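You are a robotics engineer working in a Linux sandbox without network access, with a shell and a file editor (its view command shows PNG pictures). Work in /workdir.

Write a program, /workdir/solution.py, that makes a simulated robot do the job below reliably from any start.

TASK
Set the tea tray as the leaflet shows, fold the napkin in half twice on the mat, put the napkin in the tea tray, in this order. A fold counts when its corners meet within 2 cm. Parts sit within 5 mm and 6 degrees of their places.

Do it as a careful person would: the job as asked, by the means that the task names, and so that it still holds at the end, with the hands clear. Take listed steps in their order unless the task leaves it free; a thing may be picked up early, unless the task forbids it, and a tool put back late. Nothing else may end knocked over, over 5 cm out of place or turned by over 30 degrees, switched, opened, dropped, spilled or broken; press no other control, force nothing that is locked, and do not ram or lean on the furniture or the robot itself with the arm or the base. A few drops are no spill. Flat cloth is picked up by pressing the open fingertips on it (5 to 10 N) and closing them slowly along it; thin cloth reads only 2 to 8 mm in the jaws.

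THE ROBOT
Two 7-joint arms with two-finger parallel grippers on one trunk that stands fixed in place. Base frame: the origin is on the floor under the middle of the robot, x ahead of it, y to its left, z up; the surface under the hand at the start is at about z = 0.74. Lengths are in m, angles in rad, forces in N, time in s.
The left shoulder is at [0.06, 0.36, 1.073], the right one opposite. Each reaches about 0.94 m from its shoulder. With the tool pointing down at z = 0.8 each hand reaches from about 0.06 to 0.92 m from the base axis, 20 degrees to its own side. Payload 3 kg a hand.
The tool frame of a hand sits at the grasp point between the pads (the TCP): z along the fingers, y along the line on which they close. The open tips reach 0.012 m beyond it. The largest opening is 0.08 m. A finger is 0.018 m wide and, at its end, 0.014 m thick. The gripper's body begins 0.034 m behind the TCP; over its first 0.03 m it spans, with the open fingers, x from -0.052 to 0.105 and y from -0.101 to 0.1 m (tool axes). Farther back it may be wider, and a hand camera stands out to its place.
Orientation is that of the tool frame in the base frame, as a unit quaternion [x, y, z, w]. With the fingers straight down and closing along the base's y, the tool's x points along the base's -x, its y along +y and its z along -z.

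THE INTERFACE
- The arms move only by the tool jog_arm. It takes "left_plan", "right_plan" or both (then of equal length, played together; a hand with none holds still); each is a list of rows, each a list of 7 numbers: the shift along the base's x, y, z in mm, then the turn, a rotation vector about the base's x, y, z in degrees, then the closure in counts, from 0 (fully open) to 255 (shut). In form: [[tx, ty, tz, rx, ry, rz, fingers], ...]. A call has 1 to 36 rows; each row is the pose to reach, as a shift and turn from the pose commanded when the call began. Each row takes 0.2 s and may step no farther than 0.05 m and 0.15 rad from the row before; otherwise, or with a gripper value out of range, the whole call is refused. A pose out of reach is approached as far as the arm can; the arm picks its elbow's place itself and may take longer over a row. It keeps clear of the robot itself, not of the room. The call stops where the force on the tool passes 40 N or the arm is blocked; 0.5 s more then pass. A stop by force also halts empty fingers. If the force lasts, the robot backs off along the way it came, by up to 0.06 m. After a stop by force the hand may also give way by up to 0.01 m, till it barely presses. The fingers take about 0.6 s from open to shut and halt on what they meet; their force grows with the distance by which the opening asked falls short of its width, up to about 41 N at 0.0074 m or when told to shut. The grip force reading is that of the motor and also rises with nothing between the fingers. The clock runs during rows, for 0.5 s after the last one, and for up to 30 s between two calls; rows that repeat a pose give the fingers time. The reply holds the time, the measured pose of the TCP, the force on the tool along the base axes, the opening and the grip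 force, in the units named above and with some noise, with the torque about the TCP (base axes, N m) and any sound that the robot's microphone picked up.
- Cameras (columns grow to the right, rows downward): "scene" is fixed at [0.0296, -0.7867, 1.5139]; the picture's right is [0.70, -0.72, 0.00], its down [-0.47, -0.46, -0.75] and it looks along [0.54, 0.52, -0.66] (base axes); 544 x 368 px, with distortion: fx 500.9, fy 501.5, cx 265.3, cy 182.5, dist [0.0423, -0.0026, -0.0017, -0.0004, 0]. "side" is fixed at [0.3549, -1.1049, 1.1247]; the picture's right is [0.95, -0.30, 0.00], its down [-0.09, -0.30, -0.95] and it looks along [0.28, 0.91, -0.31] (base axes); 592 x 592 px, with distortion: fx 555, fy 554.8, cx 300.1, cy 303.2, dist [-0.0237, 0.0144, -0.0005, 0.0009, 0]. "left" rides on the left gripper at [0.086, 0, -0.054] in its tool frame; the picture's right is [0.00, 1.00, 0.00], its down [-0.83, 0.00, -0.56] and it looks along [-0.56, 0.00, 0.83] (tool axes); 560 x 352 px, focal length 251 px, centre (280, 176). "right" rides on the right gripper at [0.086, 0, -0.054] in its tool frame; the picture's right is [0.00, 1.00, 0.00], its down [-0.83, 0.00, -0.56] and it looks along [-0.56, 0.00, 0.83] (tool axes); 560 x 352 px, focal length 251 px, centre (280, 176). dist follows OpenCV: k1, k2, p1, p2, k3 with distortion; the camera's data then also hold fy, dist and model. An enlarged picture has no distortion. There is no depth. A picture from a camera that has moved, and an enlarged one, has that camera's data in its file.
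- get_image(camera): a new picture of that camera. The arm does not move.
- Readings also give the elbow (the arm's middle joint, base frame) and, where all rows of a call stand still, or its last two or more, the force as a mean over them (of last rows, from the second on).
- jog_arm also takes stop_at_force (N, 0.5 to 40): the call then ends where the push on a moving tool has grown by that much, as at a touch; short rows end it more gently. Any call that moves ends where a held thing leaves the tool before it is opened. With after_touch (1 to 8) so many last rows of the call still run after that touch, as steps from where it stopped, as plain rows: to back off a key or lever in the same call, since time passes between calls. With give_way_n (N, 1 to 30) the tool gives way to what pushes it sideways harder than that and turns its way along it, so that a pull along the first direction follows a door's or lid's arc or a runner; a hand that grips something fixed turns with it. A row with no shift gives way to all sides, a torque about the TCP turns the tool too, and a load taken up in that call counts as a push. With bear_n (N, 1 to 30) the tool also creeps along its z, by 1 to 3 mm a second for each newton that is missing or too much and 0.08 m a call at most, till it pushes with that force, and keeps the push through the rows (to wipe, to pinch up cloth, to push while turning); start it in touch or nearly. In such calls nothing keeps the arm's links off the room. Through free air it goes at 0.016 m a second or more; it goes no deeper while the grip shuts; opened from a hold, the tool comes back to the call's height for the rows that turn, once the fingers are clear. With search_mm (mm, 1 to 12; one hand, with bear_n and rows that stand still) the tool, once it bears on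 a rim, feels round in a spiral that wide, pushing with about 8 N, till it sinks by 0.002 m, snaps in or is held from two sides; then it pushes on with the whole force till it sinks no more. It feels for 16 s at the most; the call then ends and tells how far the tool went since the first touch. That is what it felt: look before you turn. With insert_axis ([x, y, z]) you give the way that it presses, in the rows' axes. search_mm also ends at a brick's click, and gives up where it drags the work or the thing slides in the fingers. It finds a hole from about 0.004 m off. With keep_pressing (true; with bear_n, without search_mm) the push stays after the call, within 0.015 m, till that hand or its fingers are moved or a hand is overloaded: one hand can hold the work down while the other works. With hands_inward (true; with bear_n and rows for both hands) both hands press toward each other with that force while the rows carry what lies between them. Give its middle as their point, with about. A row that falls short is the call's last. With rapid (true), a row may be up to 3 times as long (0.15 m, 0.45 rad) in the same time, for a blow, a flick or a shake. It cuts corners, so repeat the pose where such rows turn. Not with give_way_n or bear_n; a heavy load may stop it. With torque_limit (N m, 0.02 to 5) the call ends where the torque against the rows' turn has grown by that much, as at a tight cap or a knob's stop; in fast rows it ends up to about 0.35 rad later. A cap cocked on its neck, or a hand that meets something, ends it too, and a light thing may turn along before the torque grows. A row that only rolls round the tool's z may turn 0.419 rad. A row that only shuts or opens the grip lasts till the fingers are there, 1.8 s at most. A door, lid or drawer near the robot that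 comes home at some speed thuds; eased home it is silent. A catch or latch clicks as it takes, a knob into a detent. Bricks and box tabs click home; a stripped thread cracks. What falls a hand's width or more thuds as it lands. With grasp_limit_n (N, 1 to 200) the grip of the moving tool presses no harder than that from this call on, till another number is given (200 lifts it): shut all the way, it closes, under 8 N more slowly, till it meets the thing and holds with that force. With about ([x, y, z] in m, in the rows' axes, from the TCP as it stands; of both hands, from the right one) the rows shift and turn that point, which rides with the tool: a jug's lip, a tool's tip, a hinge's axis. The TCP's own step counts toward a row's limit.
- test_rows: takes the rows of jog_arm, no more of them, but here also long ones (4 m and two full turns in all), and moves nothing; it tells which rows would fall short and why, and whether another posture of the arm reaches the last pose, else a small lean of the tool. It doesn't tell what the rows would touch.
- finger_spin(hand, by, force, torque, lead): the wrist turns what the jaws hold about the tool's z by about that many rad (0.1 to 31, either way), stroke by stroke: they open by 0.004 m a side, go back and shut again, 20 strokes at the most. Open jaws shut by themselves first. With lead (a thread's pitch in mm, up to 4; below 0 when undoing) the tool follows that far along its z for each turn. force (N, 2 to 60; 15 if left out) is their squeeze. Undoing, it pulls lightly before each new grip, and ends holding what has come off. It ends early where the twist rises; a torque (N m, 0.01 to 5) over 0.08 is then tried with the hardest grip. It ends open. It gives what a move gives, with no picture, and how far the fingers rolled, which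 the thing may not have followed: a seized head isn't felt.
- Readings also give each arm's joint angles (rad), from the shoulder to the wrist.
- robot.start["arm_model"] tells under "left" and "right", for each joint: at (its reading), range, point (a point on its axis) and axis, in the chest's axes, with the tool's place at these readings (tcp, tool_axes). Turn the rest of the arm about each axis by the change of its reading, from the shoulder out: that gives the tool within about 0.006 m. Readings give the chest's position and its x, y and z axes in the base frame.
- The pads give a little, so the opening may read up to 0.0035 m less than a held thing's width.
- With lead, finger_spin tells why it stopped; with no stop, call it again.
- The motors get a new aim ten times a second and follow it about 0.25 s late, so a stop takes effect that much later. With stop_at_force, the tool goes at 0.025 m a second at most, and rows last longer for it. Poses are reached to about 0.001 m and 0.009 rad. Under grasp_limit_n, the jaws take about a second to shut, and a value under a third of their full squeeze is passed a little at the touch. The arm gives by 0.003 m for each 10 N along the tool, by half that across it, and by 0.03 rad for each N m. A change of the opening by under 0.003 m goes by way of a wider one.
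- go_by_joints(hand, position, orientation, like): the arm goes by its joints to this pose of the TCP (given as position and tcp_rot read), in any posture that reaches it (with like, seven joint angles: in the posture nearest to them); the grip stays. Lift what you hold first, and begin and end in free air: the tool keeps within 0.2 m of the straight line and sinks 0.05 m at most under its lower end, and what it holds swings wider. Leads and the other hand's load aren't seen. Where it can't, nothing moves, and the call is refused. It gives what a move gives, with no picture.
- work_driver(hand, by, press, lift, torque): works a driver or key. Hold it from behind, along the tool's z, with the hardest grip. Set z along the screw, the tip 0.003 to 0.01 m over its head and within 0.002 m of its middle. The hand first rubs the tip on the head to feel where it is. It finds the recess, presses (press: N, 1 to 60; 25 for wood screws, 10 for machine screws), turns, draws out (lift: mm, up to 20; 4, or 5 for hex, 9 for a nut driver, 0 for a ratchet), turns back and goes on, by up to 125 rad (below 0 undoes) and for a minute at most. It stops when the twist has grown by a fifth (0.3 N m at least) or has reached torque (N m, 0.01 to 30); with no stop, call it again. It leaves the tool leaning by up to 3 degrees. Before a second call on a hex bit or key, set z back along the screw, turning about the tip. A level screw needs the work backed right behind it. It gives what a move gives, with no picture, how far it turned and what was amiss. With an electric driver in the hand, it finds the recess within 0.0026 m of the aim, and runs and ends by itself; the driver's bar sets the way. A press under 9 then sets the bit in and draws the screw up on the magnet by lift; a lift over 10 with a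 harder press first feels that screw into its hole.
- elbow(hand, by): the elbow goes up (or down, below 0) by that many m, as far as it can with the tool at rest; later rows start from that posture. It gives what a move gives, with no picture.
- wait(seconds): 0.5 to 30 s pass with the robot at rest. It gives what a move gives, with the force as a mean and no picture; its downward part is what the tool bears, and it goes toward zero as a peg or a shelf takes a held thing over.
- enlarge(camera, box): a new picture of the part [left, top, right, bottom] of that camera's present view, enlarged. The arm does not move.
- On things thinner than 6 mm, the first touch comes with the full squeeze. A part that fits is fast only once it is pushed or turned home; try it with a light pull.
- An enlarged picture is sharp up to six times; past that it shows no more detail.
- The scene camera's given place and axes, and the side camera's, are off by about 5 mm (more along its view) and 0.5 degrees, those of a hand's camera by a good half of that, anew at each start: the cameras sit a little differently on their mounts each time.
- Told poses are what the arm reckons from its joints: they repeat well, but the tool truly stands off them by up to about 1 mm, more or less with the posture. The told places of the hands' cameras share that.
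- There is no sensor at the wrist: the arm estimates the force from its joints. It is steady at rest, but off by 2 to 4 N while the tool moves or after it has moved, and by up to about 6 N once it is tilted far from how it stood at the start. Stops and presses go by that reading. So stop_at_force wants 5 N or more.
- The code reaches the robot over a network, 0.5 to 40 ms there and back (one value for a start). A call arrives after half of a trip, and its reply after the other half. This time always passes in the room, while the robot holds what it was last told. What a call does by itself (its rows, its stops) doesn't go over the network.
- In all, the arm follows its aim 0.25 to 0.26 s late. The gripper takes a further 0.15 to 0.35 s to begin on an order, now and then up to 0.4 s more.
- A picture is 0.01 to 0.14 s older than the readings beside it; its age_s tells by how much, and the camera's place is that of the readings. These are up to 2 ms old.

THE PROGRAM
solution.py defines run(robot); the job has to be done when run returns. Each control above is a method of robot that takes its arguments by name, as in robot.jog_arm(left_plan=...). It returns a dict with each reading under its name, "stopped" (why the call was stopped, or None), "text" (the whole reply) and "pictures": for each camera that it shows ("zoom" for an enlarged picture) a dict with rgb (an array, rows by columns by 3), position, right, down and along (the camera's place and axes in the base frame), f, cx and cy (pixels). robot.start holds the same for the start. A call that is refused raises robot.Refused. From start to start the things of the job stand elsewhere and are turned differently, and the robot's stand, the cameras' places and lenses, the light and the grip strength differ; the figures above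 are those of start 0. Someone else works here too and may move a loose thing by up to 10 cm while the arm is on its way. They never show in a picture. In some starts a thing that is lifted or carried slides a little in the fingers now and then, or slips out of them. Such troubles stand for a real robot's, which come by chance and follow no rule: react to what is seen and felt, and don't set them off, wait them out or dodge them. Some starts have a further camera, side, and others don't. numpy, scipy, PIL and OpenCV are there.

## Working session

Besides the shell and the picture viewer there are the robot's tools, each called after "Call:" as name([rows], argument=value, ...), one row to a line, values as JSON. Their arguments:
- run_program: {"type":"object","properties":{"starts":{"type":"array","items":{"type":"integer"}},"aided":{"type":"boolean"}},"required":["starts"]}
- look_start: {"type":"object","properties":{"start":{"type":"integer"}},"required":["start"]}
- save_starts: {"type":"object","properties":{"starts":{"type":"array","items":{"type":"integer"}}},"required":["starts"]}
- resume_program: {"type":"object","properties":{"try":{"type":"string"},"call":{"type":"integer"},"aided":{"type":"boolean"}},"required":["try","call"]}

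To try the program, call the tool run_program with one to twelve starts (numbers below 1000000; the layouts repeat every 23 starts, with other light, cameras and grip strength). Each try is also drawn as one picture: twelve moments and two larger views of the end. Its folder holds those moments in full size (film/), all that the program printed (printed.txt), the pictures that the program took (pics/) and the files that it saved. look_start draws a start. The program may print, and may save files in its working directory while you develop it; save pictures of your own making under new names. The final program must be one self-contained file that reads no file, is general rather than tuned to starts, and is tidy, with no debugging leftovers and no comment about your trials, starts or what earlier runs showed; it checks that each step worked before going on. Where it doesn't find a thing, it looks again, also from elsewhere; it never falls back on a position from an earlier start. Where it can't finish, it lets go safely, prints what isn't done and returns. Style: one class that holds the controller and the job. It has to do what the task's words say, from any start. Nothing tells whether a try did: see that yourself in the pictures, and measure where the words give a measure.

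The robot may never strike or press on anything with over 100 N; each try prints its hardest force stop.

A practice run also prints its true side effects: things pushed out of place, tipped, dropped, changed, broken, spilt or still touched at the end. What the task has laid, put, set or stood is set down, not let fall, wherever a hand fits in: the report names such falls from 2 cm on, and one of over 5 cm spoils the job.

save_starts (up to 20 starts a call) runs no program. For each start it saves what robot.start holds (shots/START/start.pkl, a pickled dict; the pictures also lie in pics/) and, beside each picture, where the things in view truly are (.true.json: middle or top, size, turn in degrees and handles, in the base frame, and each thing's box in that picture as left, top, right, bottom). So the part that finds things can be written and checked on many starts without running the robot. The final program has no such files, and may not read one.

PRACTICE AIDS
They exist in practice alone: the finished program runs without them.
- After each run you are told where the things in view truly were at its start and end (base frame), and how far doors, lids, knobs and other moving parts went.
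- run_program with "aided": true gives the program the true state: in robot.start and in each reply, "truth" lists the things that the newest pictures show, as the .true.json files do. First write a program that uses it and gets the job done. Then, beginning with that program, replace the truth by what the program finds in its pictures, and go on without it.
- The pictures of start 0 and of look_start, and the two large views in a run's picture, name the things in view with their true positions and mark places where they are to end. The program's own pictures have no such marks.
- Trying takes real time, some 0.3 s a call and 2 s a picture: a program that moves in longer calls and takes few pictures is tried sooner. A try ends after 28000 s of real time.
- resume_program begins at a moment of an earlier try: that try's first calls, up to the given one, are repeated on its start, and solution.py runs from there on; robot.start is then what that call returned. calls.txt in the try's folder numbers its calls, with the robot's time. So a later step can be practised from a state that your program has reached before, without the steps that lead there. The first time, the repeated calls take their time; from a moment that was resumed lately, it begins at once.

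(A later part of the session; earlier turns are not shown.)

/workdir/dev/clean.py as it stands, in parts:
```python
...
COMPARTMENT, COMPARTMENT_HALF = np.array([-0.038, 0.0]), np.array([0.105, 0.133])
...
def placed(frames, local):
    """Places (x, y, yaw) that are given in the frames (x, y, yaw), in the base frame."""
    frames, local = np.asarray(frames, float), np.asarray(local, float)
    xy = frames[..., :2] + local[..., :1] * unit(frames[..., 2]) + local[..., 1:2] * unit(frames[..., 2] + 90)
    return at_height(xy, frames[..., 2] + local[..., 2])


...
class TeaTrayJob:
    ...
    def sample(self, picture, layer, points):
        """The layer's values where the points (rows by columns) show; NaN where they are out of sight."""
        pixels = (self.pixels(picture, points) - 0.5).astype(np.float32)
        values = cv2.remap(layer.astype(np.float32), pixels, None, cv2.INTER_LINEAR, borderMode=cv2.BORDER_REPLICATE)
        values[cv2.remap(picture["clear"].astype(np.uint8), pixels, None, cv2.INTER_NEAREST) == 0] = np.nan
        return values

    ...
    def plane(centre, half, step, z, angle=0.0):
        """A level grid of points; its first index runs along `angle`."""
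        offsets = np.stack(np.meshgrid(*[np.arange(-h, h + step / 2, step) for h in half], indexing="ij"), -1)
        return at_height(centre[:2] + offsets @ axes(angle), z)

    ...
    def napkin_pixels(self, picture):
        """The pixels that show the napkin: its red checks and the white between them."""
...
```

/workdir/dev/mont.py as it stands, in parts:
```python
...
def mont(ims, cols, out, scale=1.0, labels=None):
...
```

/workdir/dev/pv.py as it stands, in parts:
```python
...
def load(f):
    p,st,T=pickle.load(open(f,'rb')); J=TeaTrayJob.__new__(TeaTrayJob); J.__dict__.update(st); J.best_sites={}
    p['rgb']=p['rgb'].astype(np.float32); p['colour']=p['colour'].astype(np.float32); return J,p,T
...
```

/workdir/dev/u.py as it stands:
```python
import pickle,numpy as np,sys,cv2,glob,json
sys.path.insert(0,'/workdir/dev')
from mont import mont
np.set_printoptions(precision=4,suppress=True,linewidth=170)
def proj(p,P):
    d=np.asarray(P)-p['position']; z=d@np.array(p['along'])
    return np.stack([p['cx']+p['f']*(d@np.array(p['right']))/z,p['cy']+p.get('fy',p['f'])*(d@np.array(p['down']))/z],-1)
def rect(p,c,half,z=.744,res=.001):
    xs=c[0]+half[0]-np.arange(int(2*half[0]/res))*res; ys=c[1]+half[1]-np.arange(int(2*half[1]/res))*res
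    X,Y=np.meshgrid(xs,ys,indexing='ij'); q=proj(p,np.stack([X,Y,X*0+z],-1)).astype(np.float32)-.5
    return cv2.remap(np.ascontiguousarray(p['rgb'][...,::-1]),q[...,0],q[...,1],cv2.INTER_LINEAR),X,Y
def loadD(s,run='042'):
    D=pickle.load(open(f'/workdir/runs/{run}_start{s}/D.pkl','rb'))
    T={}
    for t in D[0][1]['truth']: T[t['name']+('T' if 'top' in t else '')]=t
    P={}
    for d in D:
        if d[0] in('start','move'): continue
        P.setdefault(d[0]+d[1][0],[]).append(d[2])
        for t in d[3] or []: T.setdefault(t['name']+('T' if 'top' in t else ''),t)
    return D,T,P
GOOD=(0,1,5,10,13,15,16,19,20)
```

```bash
cd /workdir; cat src/4_survey.py
```

```text
    # ---------------------------------------------------------------- finding the things

    def survey(self):
        """Finds the mat, the table, the leaflet, the tray and the parts, and how the hand cameras sit."""
        def look(place, z, yaw, lean):
            self.move({hand: [pose(place * vec(1, SIDE[hand]), z, -yaw * SIDE[hand], lean)] for hand in HANDS})
            return [self.picture(hand) for hand in HANDS]

        self.move({hand: [shifted(self.aim[hand], z=max(0, 1.1 - self.aim[hand][2]))] for hand in HANDS})
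        pictures = look((0.46, 0.30), 1.2, 0, (-12, 0)) + look((0.58, 0.28), 1.17, 0, (0, 0))
        self.find_table(pictures)
        ahead = np.clip(self.mat[0], 0.5, 0.68)
        pictures += look((ahead, 0.19), 1.1, 90, (0, 0)) + look((ahead + 0.03, 0.2), 1.07, 170, (15, 0))
        self.calibrate(pictures)
        self.find_leaflet(pictures)
        self.find_loose_things(pictures)

    def overhead(self, pictures, points):
        """The colours at the points, one layer for each picture."""
        return np.array([self.sample(picture, picture["colour"], points) for picture in pictures])

    @staticmethod
    def share(found, colours):
        """In how large a share of the pictures that show a point it passed the test."""
        return found.sum(0) / np.maximum(np.isfinite(colours[..., 0]).sum(0), 1)

    def find_table(self, pictures):
        points = self.plane(vec(0.7, 0), (0.55, 0.9), 0.004, TABLE_Z)
        colours = self.overhead(pictures, points)
        wood = self.morph(self.share(length(colours[..., :2]) < 0.09, colours) > 0.4, cv2.MORPH_OPEN, 2)
        if not wood.any():
            raise RuntimeError("the table was not found")
        self.table = np.percentile(points[wood][:, :2], (0.2, 99.8), axis=0)
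        inside = ((points[..., :2] > self.table[0]) & (points[..., :2] < self.table[1])).all(-1)
        blue = self.share(length(colours[..., :2] - MAT_COLOUR) < 0.11, colours) > 0.5
        mats = self.blobs(self.morph(blue & inside, cv2.MORPH_OPEN, 2), 2000)
        if not mats:
            raise RuntimeError("the mat was not found")
        centre, size, angle = cv2.minAreaRect(points[mats[0]][:, :2].astype(np.float32))
        turns = round(angle / 90)
        self.mat, self.mat_half = vec(*centre, angle - 90 * turns), np.roll(size, turns) / 2 + 0.002
        near_end = self.table[np.argmin(abs(self.table[:, 1] - self.mat[1])), 1]
        self.wall = near_end + 0.025 * np.sign(near_end)

    def calibrate(self, pictures):
        """Fits the mat and both camera mounts so that the mat's edges agree in all pictures."""
        def adopt(values):
            self.mat, self.mat_half = values[:3], values[3:5]
            self.mount = dict(zip(HANDS, values[5:].reshape(2, 6)))
            return self.outline(self.mat, self.mat_half)

        def misses(values):
            points, normals = adopt(values)
            parts = [values[5:] / np.tile([0.003] * 3 + [0.005] * 3, 2), (self.mat_half - MAT_HALF) / 0.0002]
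            for picture, good, pixels, z in edges:
                seen = self.on_plane(picture, pixels, z)
                distance = length(at_height(seen, z) - picture["position"])
                parts.append(((seen - points[good]) * normals[good]).sum(1) / (0.002 * distance))
            return np.concatenate(parts)

        values = np.r_[self.mat, self.mat_half, np.zeros(12)]
        for reach in (0.018, 0.007):
            points, normals = adopt(values)
            offsets, edges = np.linspace(-reach, reach, 61), []
            for picture in pictures:
                z = np.where(((picture["position"][:2] - points) * normals).sum(1) > 0, TABLE_Z, MAT_Z)
                lines = at_height(points[:, None] + offsets[:, None] * normals[:, None], z[:, None])
                colour = self.sample(picture, picture["colour"][..., :2], lines)
                good = (length(colour[:, :8].mean(1) - MAT_COLOUR) < 0.13) & (length(colour[:, -8:].mean(1)) < 0.1)
                light = np.nan_to_num(self.sample(picture, picture["rgb"][..., 0] ** 2.2, lines))[good]
                rising = ndimage.gaussian_filter1d(light, 3, order=1, mode="nearest")
                weights = np.maximum(rising - 0.5 * rising.max(1, keepdims=True), 0) + 1e-9
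                found = points[good] + (weights @ offsets / weights.sum(1))[:, None] * normals[good]
                edges.append((picture, good, self.pixels(picture, at_height(found, z[good])), z[good]))
            scale = np.r_[0.001, 0.001, 0.1, np.full(14, 0.001)]
            values = optimize.least_squares(misses, values, loss="soft_l1", x_scale=scale).x
        adopt(values)

    def find_leaflet(self, pictures):
        """The middle of the leaflet's foot, the way that it faces and its half width."""
        points = self.plane(self.table.mean(0), (self.table[1] - self.table[0]) / 2 - 0.01, 0.003, TABLE_Z)
        colours = self.overhead(pictures, points)
        bare = (length(colours[..., :2]) < 0.1) | (length(colours[..., :2] - MAT_COLOUR) < 0.11)
        paper = (length(colours[..., :2] - PAPER_COLOUR) < 0.1) & (colours[..., 2] > -0.6)
        off_mat = (abs((points[..., :2] - self.mat[:2]) @ axes(self.mat[2]).T) > self.mat_half).any(-1)
        sheet = (self.share(paper, colours) > 0.3) & (self.share(bare, colours) < 0.26) & off_mat
        sheets = self.blobs(self.morph(self.morph(sheet, cv2.MORPH_CLOSE, 2), cv2.MORPH_OPEN, 2), 600)
        if not sheets:
            raise RuntimeError("the leaflet was not found")
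        hull = cv2.convexHull(points[sheets[0]][:, :2].astype(np.float32))[:, 0].astype(float)
        facing = heading(self.mat[:2] - hull.mean(0))
        angles = 180 * round(facing / 180) + np.arange(-30, 30, 0.5)
        cloud = points[sheets[0]][:, :2]
        fronts = cloud @ unit(angles).T
        foot = fronts > np.percentile(fronts, 99.7, axis=0) - 0.012
        best = np.argmax(foot.sum(0))
        frame = axes(angles[best])
        ends = np.percentile(cloud[foot[:, best]] @ frame[1], (0, 100))
        middle = vec(np.percentile(fronts[:, best], 99.7) + 0.002, ends.mean()) @ frame
        self.leaflet = vec(*middle, angles[best], max(0.21, np.diff(ends)[0] / 2))

    def leaflet_pixels(self, picture):
        """The pixels that the leaflet covers."""
        back = (LEAFLET_TOP_Z - TABLE_Z) * np.tan(LEAFLET_SLOPE)
        section = [(0.004, TABLE_Z), (0.01 - back, LEAFLET_TOP_Z + 0.005), (-0.02 - back, LEAFLET_TOP_Z + 0.005),
                   (-LEAFLET_DEPTH, TABLE_Z)]
        corners = np.array([at_height(self.leaflet[:2] + vec(front, side * (self.leaflet[3] + 0.008)) @ axes(self.leaflet[2]), z)
                            for front, z in section for side in (-1, 1)])
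        shares = np.linspace(0, 1, 12)[:, None, None, None]
        points = (shares * corners[:, None] + (1 - shares) * corners).reshape(-1, 3)
        origin, frame = self.camera(picture)
        points = points[(points - origin) @ frame[:, 2] > 0.02]
        mask = np.zeros(picture["clear"].shape, np.uint8)
        if len(points):
            cv2.fillConvexPoly(mask, cv2.convexHull(self.pixels(picture, points).astype(np.int32)), 1)
        return mask > 0

    def find_loose_things(self, pictures):
        if not self.find_tray(pictures):
            raise RuntimeError("the tray was not found")
        self.tray_hand = "left" if self.tray[1] > 0 else "right"
        for name in [name for name in PARTS if not self.seated(name)]:
            sightings = list(filter(None, (self.find_part(picture, name) for picture in pictures)))
            self.parts.pop(name, None)
            if sightings:
                places = np.array([foot for _, foot in sightings])
                agree = length(places[:, None] - places) < 0.015
                best = np.argmax(agree @ [score for score, _ in sightings])
                self.parts[name] = np.median(places[agree[best]], 0)
        points = self.plane(self.mat, self.mat_half + 0.1, 0.004, MAT_Z + 0.01)
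        seen = np.array([self.sample(picture, self.napkin_pixels(picture), points) for picture in pictures])
        cloth = self.blobs(self.share(seen > 0.5, seen[..., None]) > 0.55)
        if cloth:
            self.napkin = points[cloth[0]][::5, :2]

    def napkin_pixels(self, picture):
        """The pixels that show the napkin: its red checks and the white between them."""
        red, blue, light = np.moveaxis(picture["colour"].astype(np.float32), -1, 0)
        scale = picture["f"] / (picture["position"][2] - MAT_Z)
        checks = (red > 0.55) & (blue > 0.08) & ~self.leaflet_pixels(picture)
        near = self.morph(checks, cv2.MORPH_DILATE, np.ceil(0.016 * scale))
        weight, level = (cv2.GaussianBlur(checks * layer, (0, 0), 0.008 * scale) for layer in (1.0, red + light))
        bright = red + light > level / (weight + 1e-6) - 0.3
        cloth = checks | (near & bright & (blue > 0.13) & (red - 0.5 * blue > -0.37))
        return self.morph(self.morph(cloth, cv2.MORPH_CLOSE, np.ceil(0.002 * scale)), cv2.MORPH_OPEN, np.ceil(0.002 * scale))

    def find_tray(self, pictures):
        """Looks for the tray anywhere on the table."""
        step = 0.005
        points = self.plane(self.table.mean(0), (self.table[1] - self.table[0]) / 2 + 0.05, step, POCKET_RIM_Z)
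        colours = self.overhead(pictures, points)
        red, blue = colours[..., 0], colours[..., 1]
        brown = (red > -0.03) & (red < 0.45) & (blue > -0.5) & ((red + blue > 0.11) | (red > 0.15))
        evidence = self.share(brown, colours) - 0.4 * np.isfinite(red).any(0)
        offsets = self.plane(vec(0, 0), (0.22, 0.22), step, 0)[..., :2]
        guesses = []
        for angle in range(0, 90, 4):
            shape = (abs(offsets @ axes(angle).T) < TRAY_HALF.mean()).all(-1)
            scores = signal.fftconvolve(evidence, shape, "same")
            guesses.append((scores.max(), *points.reshape(-1, 3)[scores.argmax(), :2], angle))
        guess = vec(*max(guesses)[1:])
        nearest = sorted(pictures, key=lambda p: -np.isfinite(self.sample(p, p["clear"], self.plane(guess, TRAY_HALF, 0.02, TABLE_Z))).sum()
                         / length(p["position"] - at_height(guess, TABLE_Z)) ** 0.5)
        fits = [self.fit_tray(nearest[0], guess + vec(0, 0, turn), 0.024, 6) for turn in (0, 90, 180, 270)]
        score, place = max(fits, key=lambda fit: fit[0])
        if score > 0.3:
            self.place_tray(place)
        return score > 0.3

    def place_tray(self, place):
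        """Takes the tray's new place; the parts in its pockets go with it."""
        inside = [name for name in PARTS if self.seated(name)]
        self.tray, self.best_sites = place, {}
        self.parts.update({name: at_height(self.pocket(name), TRAY_FLOOR_Z) for name in inside})

    def fit_tray(self, picture, guess, reach, swing):
        """Lays the tray's rim and pockets on the picture's edges; returns how well they fit, and where."""
        rim, rim_normals = self.outline(vec(0, 0, 0), TRAY_HALF - 0.0005, 20)
        ring = unit(np.arange(0, 360, 12))
        points = np.concatenate([rim] + [pocket + (radius + 0.0017) * ring for radius, _, pocket in PARTS.values()]
                                + [np.c_[np.full(20, 0.0695), np.linspace(-0.125, 0.125, 20)]])
        normals = np.concatenate([rim_normals] + [ring] * len(PARTS) + [np.tile([1.0, 0.0], (20, 1))])
        z = np.where(np.arange(len(points)) < len(rim), TRAY_RIM_Z, POCKET_RIM_Z)
        standing = [[*(foot + UP * share * PARTS[name][1]), 1.25 * PARTS[name][0]] for name, foot in self.parts.items()
                    for share in (0.3, 0.8) if name not in self.load.values()]
        if standing:
            picture = dict(picture, clear=picture["clear"] & ~self.hidden(picture, np.array(standing)))
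        scale = picture["f"] / length(picture["position"] - at_height(guess, TABLE_Z))

        def scores(places, light, gap):
            cos, sin = unit(places[:, 2]).T[..., None]
            sides = [np.stack([places[:, :1] + x * cos - y * sin, places[:, 1:2] + x * sin + y * cos], -1)
                     for x, y in ((points + gap * normals).T, (points - gap * normals).T)]
            outer, inner = (self.sample(picture, light, at_height(side, z)) for side in sides)
            steps = np.tanh(abs(outer - inner) / 0.15)
            return np.nansum(steps, 1) / np.maximum(np.isfinite(steps).sum(1), 60)

        best = guess
        for blur, reach, swing in ((0.0015, reach, swing), (0.001, 0.004, 1.5), (0.0006, 0.0012, 0.4)):
            light = cv2.GaussianBlur(np.log(picture["rgb"].mean(2) + 4), (0, 0), max(0.6, blur * scale))
            shifts = np.linspace(-reach, reach, 2 * max(4, int(reach / 0.002)) + 1)
            places = best + np.stack(grid(shifts, shifts, np.linspace(-swing, swing, 2 * max(4, int(swing)) + 1)), -1)
            found = scores(places, light, max(1.5 * blur, 0.8 / scale))
            best = places[np.argmax(found)]
        return found.max(), best

    def pocket(self, name):
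        return self.tray[:2] + vec(*PARTS[name][2]) @ axes(self.tray[2])

    @staticmethod
    def part_pixels(picture, name):
        """The pixels that have the part's colour, and those that may be it with a sheen on it."""
        red, blue, _ = np.moveaxis(picture["colour"], -1, 0)
        own = {"tea caddy": (red < -0.4) & (blue < 0.13),
               "sugar tin": (blue < -0.21) & (abs(red) < 0.2),
               "milk powder tin": (abs(red + 0.12) < 0.1) & (abs(blue - 0.245) < 0.115),
               "enamel cup": red > 0.25}[name]
        offsets, towards = picture["colour"][..., :2] - PAPER_COLOUR, PART_COLOURS[name] - PAPER_COLOUR
        shares = np.clip(offsets @ towards / (towards @ towards + 1e-6), 0, 1)
        return own, own | (length(offsets - shares[..., None] * towards) < 0.12)

    def find_part(self, picture, name, near=None, reach=0.14):
        """Where the picture shows that part standing upright, found by its round top: (score, foot) or None."""
        radius, height, _ = PARTS[name]
        own, shiny = self.part_pixels(picture, name)
        printed = self.leaflet_pixels(picture)
        if name in self.parts:
            printed &= ~self.hidden(picture, np.array([[*(self.parts[name] + UP * height), radius + 0.01]]))
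        points = self.plane(self.table.mean(0), (self.table[1] - self.table[0]) / 2 + 0.03, 0.0025, MAT_Z + height)
        spans = length(self.plane(vec(0, 0), (0.025, 0.025), 0.0025, 0))
        disc = (spans < radius - 0.0045) & (spans >= (0.018 if name == "enamel cup" else 0))

        def filled(mask, drop):
            found = self.sample(picture, mask & ~printed, points - UP * drop)
            seen, inside = (cv2.filter2D(np.float32(layer), -1, disc / disc.sum()) for layer in (found >= 0, found > 0.5))
            return inside / np.maximum(seen, 0.75)

        coloured = np.maximum(filled(own, 0), filled(own, 0.6 * height))
        likely, matt = filled(own, 0) > 0.86, name in ("tea caddy", "sugar tin")
        if matt or reach < 0.02:
            likely |= (filled(shiny, 0) > 0.7) & (coloured > 0.25)
        if near is not None:
            likely &= length(points[..., :2] - near[:2]) < reach
        if not likely.any():
            return None
        scale = picture["f"] / (picture["position"][2] - MAT_Z - height)
        logs = cv2.GaussianBlur(np.log(picture["rgb"] + 4), (0, 0), max(0.6, 0.0006 * scale))
        ring, gap = unit(np.arange(0, 360, 7.5)), max(0.001, 1 / scale)

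        def scores(circles, z):
            outer, inner, around = (at_height(circles[:, None, :2] + (circles[:, None, 2:] + by) * ring, z)
                                    for by in (gap, -gap, 0.006))
            steps = np.tanh(abs(self.sample(picture, logs, outer) - self.sample(picture, logs, inner)).max(-1) / 0.25)
            behind = normed(circles[:, :2] - picture["position"][:2]) @ ring.T > 0.1
            spill = np.nan_to_num(self.sample(picture, own, around)) * behind
            facing = np.clip((normed(picture["position"] - inner)[..., :2] * ring).sum(-1) / 0.3 - 0.3, 0, 1)
            bare = facing * np.nan_to_num(1 - self.sample(picture, own, inner - UP * 0.5 * height))
            return np.nansum(steps - 0.7 * spill - 0.9 * matt * bare, 1) / np.maximum(np.isfinite(steps).sum(1), 40)

        some = slice(None, None, 1 + likely.sum() // 20000)
        circles = at_height(points[likely][some], radius - 0.0007)
        best = circles[np.argmax(scores(circles, MAT_Z + height) + 0.15 * coloured[likely][some])]
        floor = self.ground(best[:2])
        for span in (0.006, 0.0012):
            shifts = np.linspace(-span, span, 13)
            circles = best + np.stack(grid(shifts, shifts, np.linspace(-0.001, 0.001, 5)), -1)
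            found = scores(circles, floor + height)
            best = circles[np.argmax(found)]
        return (found.max(), at_height(best, floor)) if found.max() > 0.4 else None

    def ground(self, xy):
        """The height on which a part stands at that place."""
        if self.tray is not None and (abs((xy - self.tray[:2]) @ axes(self.tray[2]).T) < TRAY_HALF).all():
            return TRAY_FLOOR_Z
        return MAT_Z if (abs((xy - self.mat[:2]) @ axes(self.mat[2]).T) < self.mat_half).all() else TABLE_Z
```

```bash
cd /workdir/dev; cat off.py; for s in 0 3 9; do ls ../runs/062_start$s/p*look.pkl | tail -1; done; ls ../runs/061_start7/p*look.pkl | tail -1; cat > t30.py <<'E'
from pv import *
ims=[];lab=[]
for f in sys.argv[1:]:
    J,p,T=load(f); c=placed(J.tray,(*COMPARTMENT,0))[:2]; P=J.plane(c,(.15,.17),.0008,.748,J.tray[2])
    rgb=np.nan_to_num(J.sample(p,p['rgb'],P))[...,::-1].astype(np.uint8).copy(); col=np.nan_to_num(J.sample(p,p['colour'],P))
    m=(J.sample(p,J.napkin_pixels(p),P)>.5).astype(np.uint8); cv2.drawContours(rgb,cv2.findContours(m,1,1)[0],-1,(0,255,0),1)
    g=lambda x,a,b: cv2.applyColorMap((np.clip((x-a)/(b-a),0,1)*255).astype(np.uint8),cv2.COLORMAP_TURBO)
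    ims+=[rgb,g(col[...,0],-.2,1.2),g(col[...,1],-.4,.6),g(col[...,2],-3,.5)]; lab+=[f.split('/')[-2],'red -.2..1.2','blue -.4...6','light -3...5']
mont(ims,4,'/workdir/dev/a.png',1,lab)
E
python3 t30.py $(for s in 062_start0 062_start3 061_start7; do ls ../runs/$s/p*look.pkl | tail -1; done)
```

```text
import sys; sys.path.insert(0,'/workdir/dev')
from u import *
import time
def build(files=None):
    src=''.join(open(f).read() for f in sorted(glob.glob('/workdir/src/[0-8]*.py')))
    G={}; exec(compile(src,'sol','exec'),G); return G
G=build(); globals().update({k:v for k,v in G.items() if not k.startswith('__')})
class Fake:
    def __init__(s,start): s.start=start
def pics(J,D,names):
    out=[]; aims=None
    for d in D:
        if d[0]=='move': aims=d[1]
        if d[0] in names and d[1] in HANDS:
            J.now.update(d[4]); J.aim={h:aims[h].copy() for h in HANDS}; p=J.develop(d[1],d[2]); p['name']=d[0]+d[1][0]; out.append(p)
    return out
def bgr(p): return np.ascontiguousarray(p['rgb'][...,::-1].astype(np.uint8))
def patched(name,*pairs):
    import re,textwrap
    src=''.join(open(f).read() for f in sorted(glob.glob('/workdir/src/[0-8]*.py')))
    m=re.search(r'^    def '+name+r'\(.*?(?=^    (?:def|@|# ---)|\Z)',src,re.S|re.M); s=textwrap.dedent(m.group(0))
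    for a,b in pairs: assert a in s,a; s=s.replace(a,b)
    ns={}; exec(s,G,ns); setattr(TeaTrayJob,name,ns[name])
../runs/062_start0/p038_stow_look.pkl
../runs/062_start3/p027_stow_look.pkl
../runs/062_start9/p043_stow_look.pkl
../runs/061_start7/p035_stow_look.pkl
```

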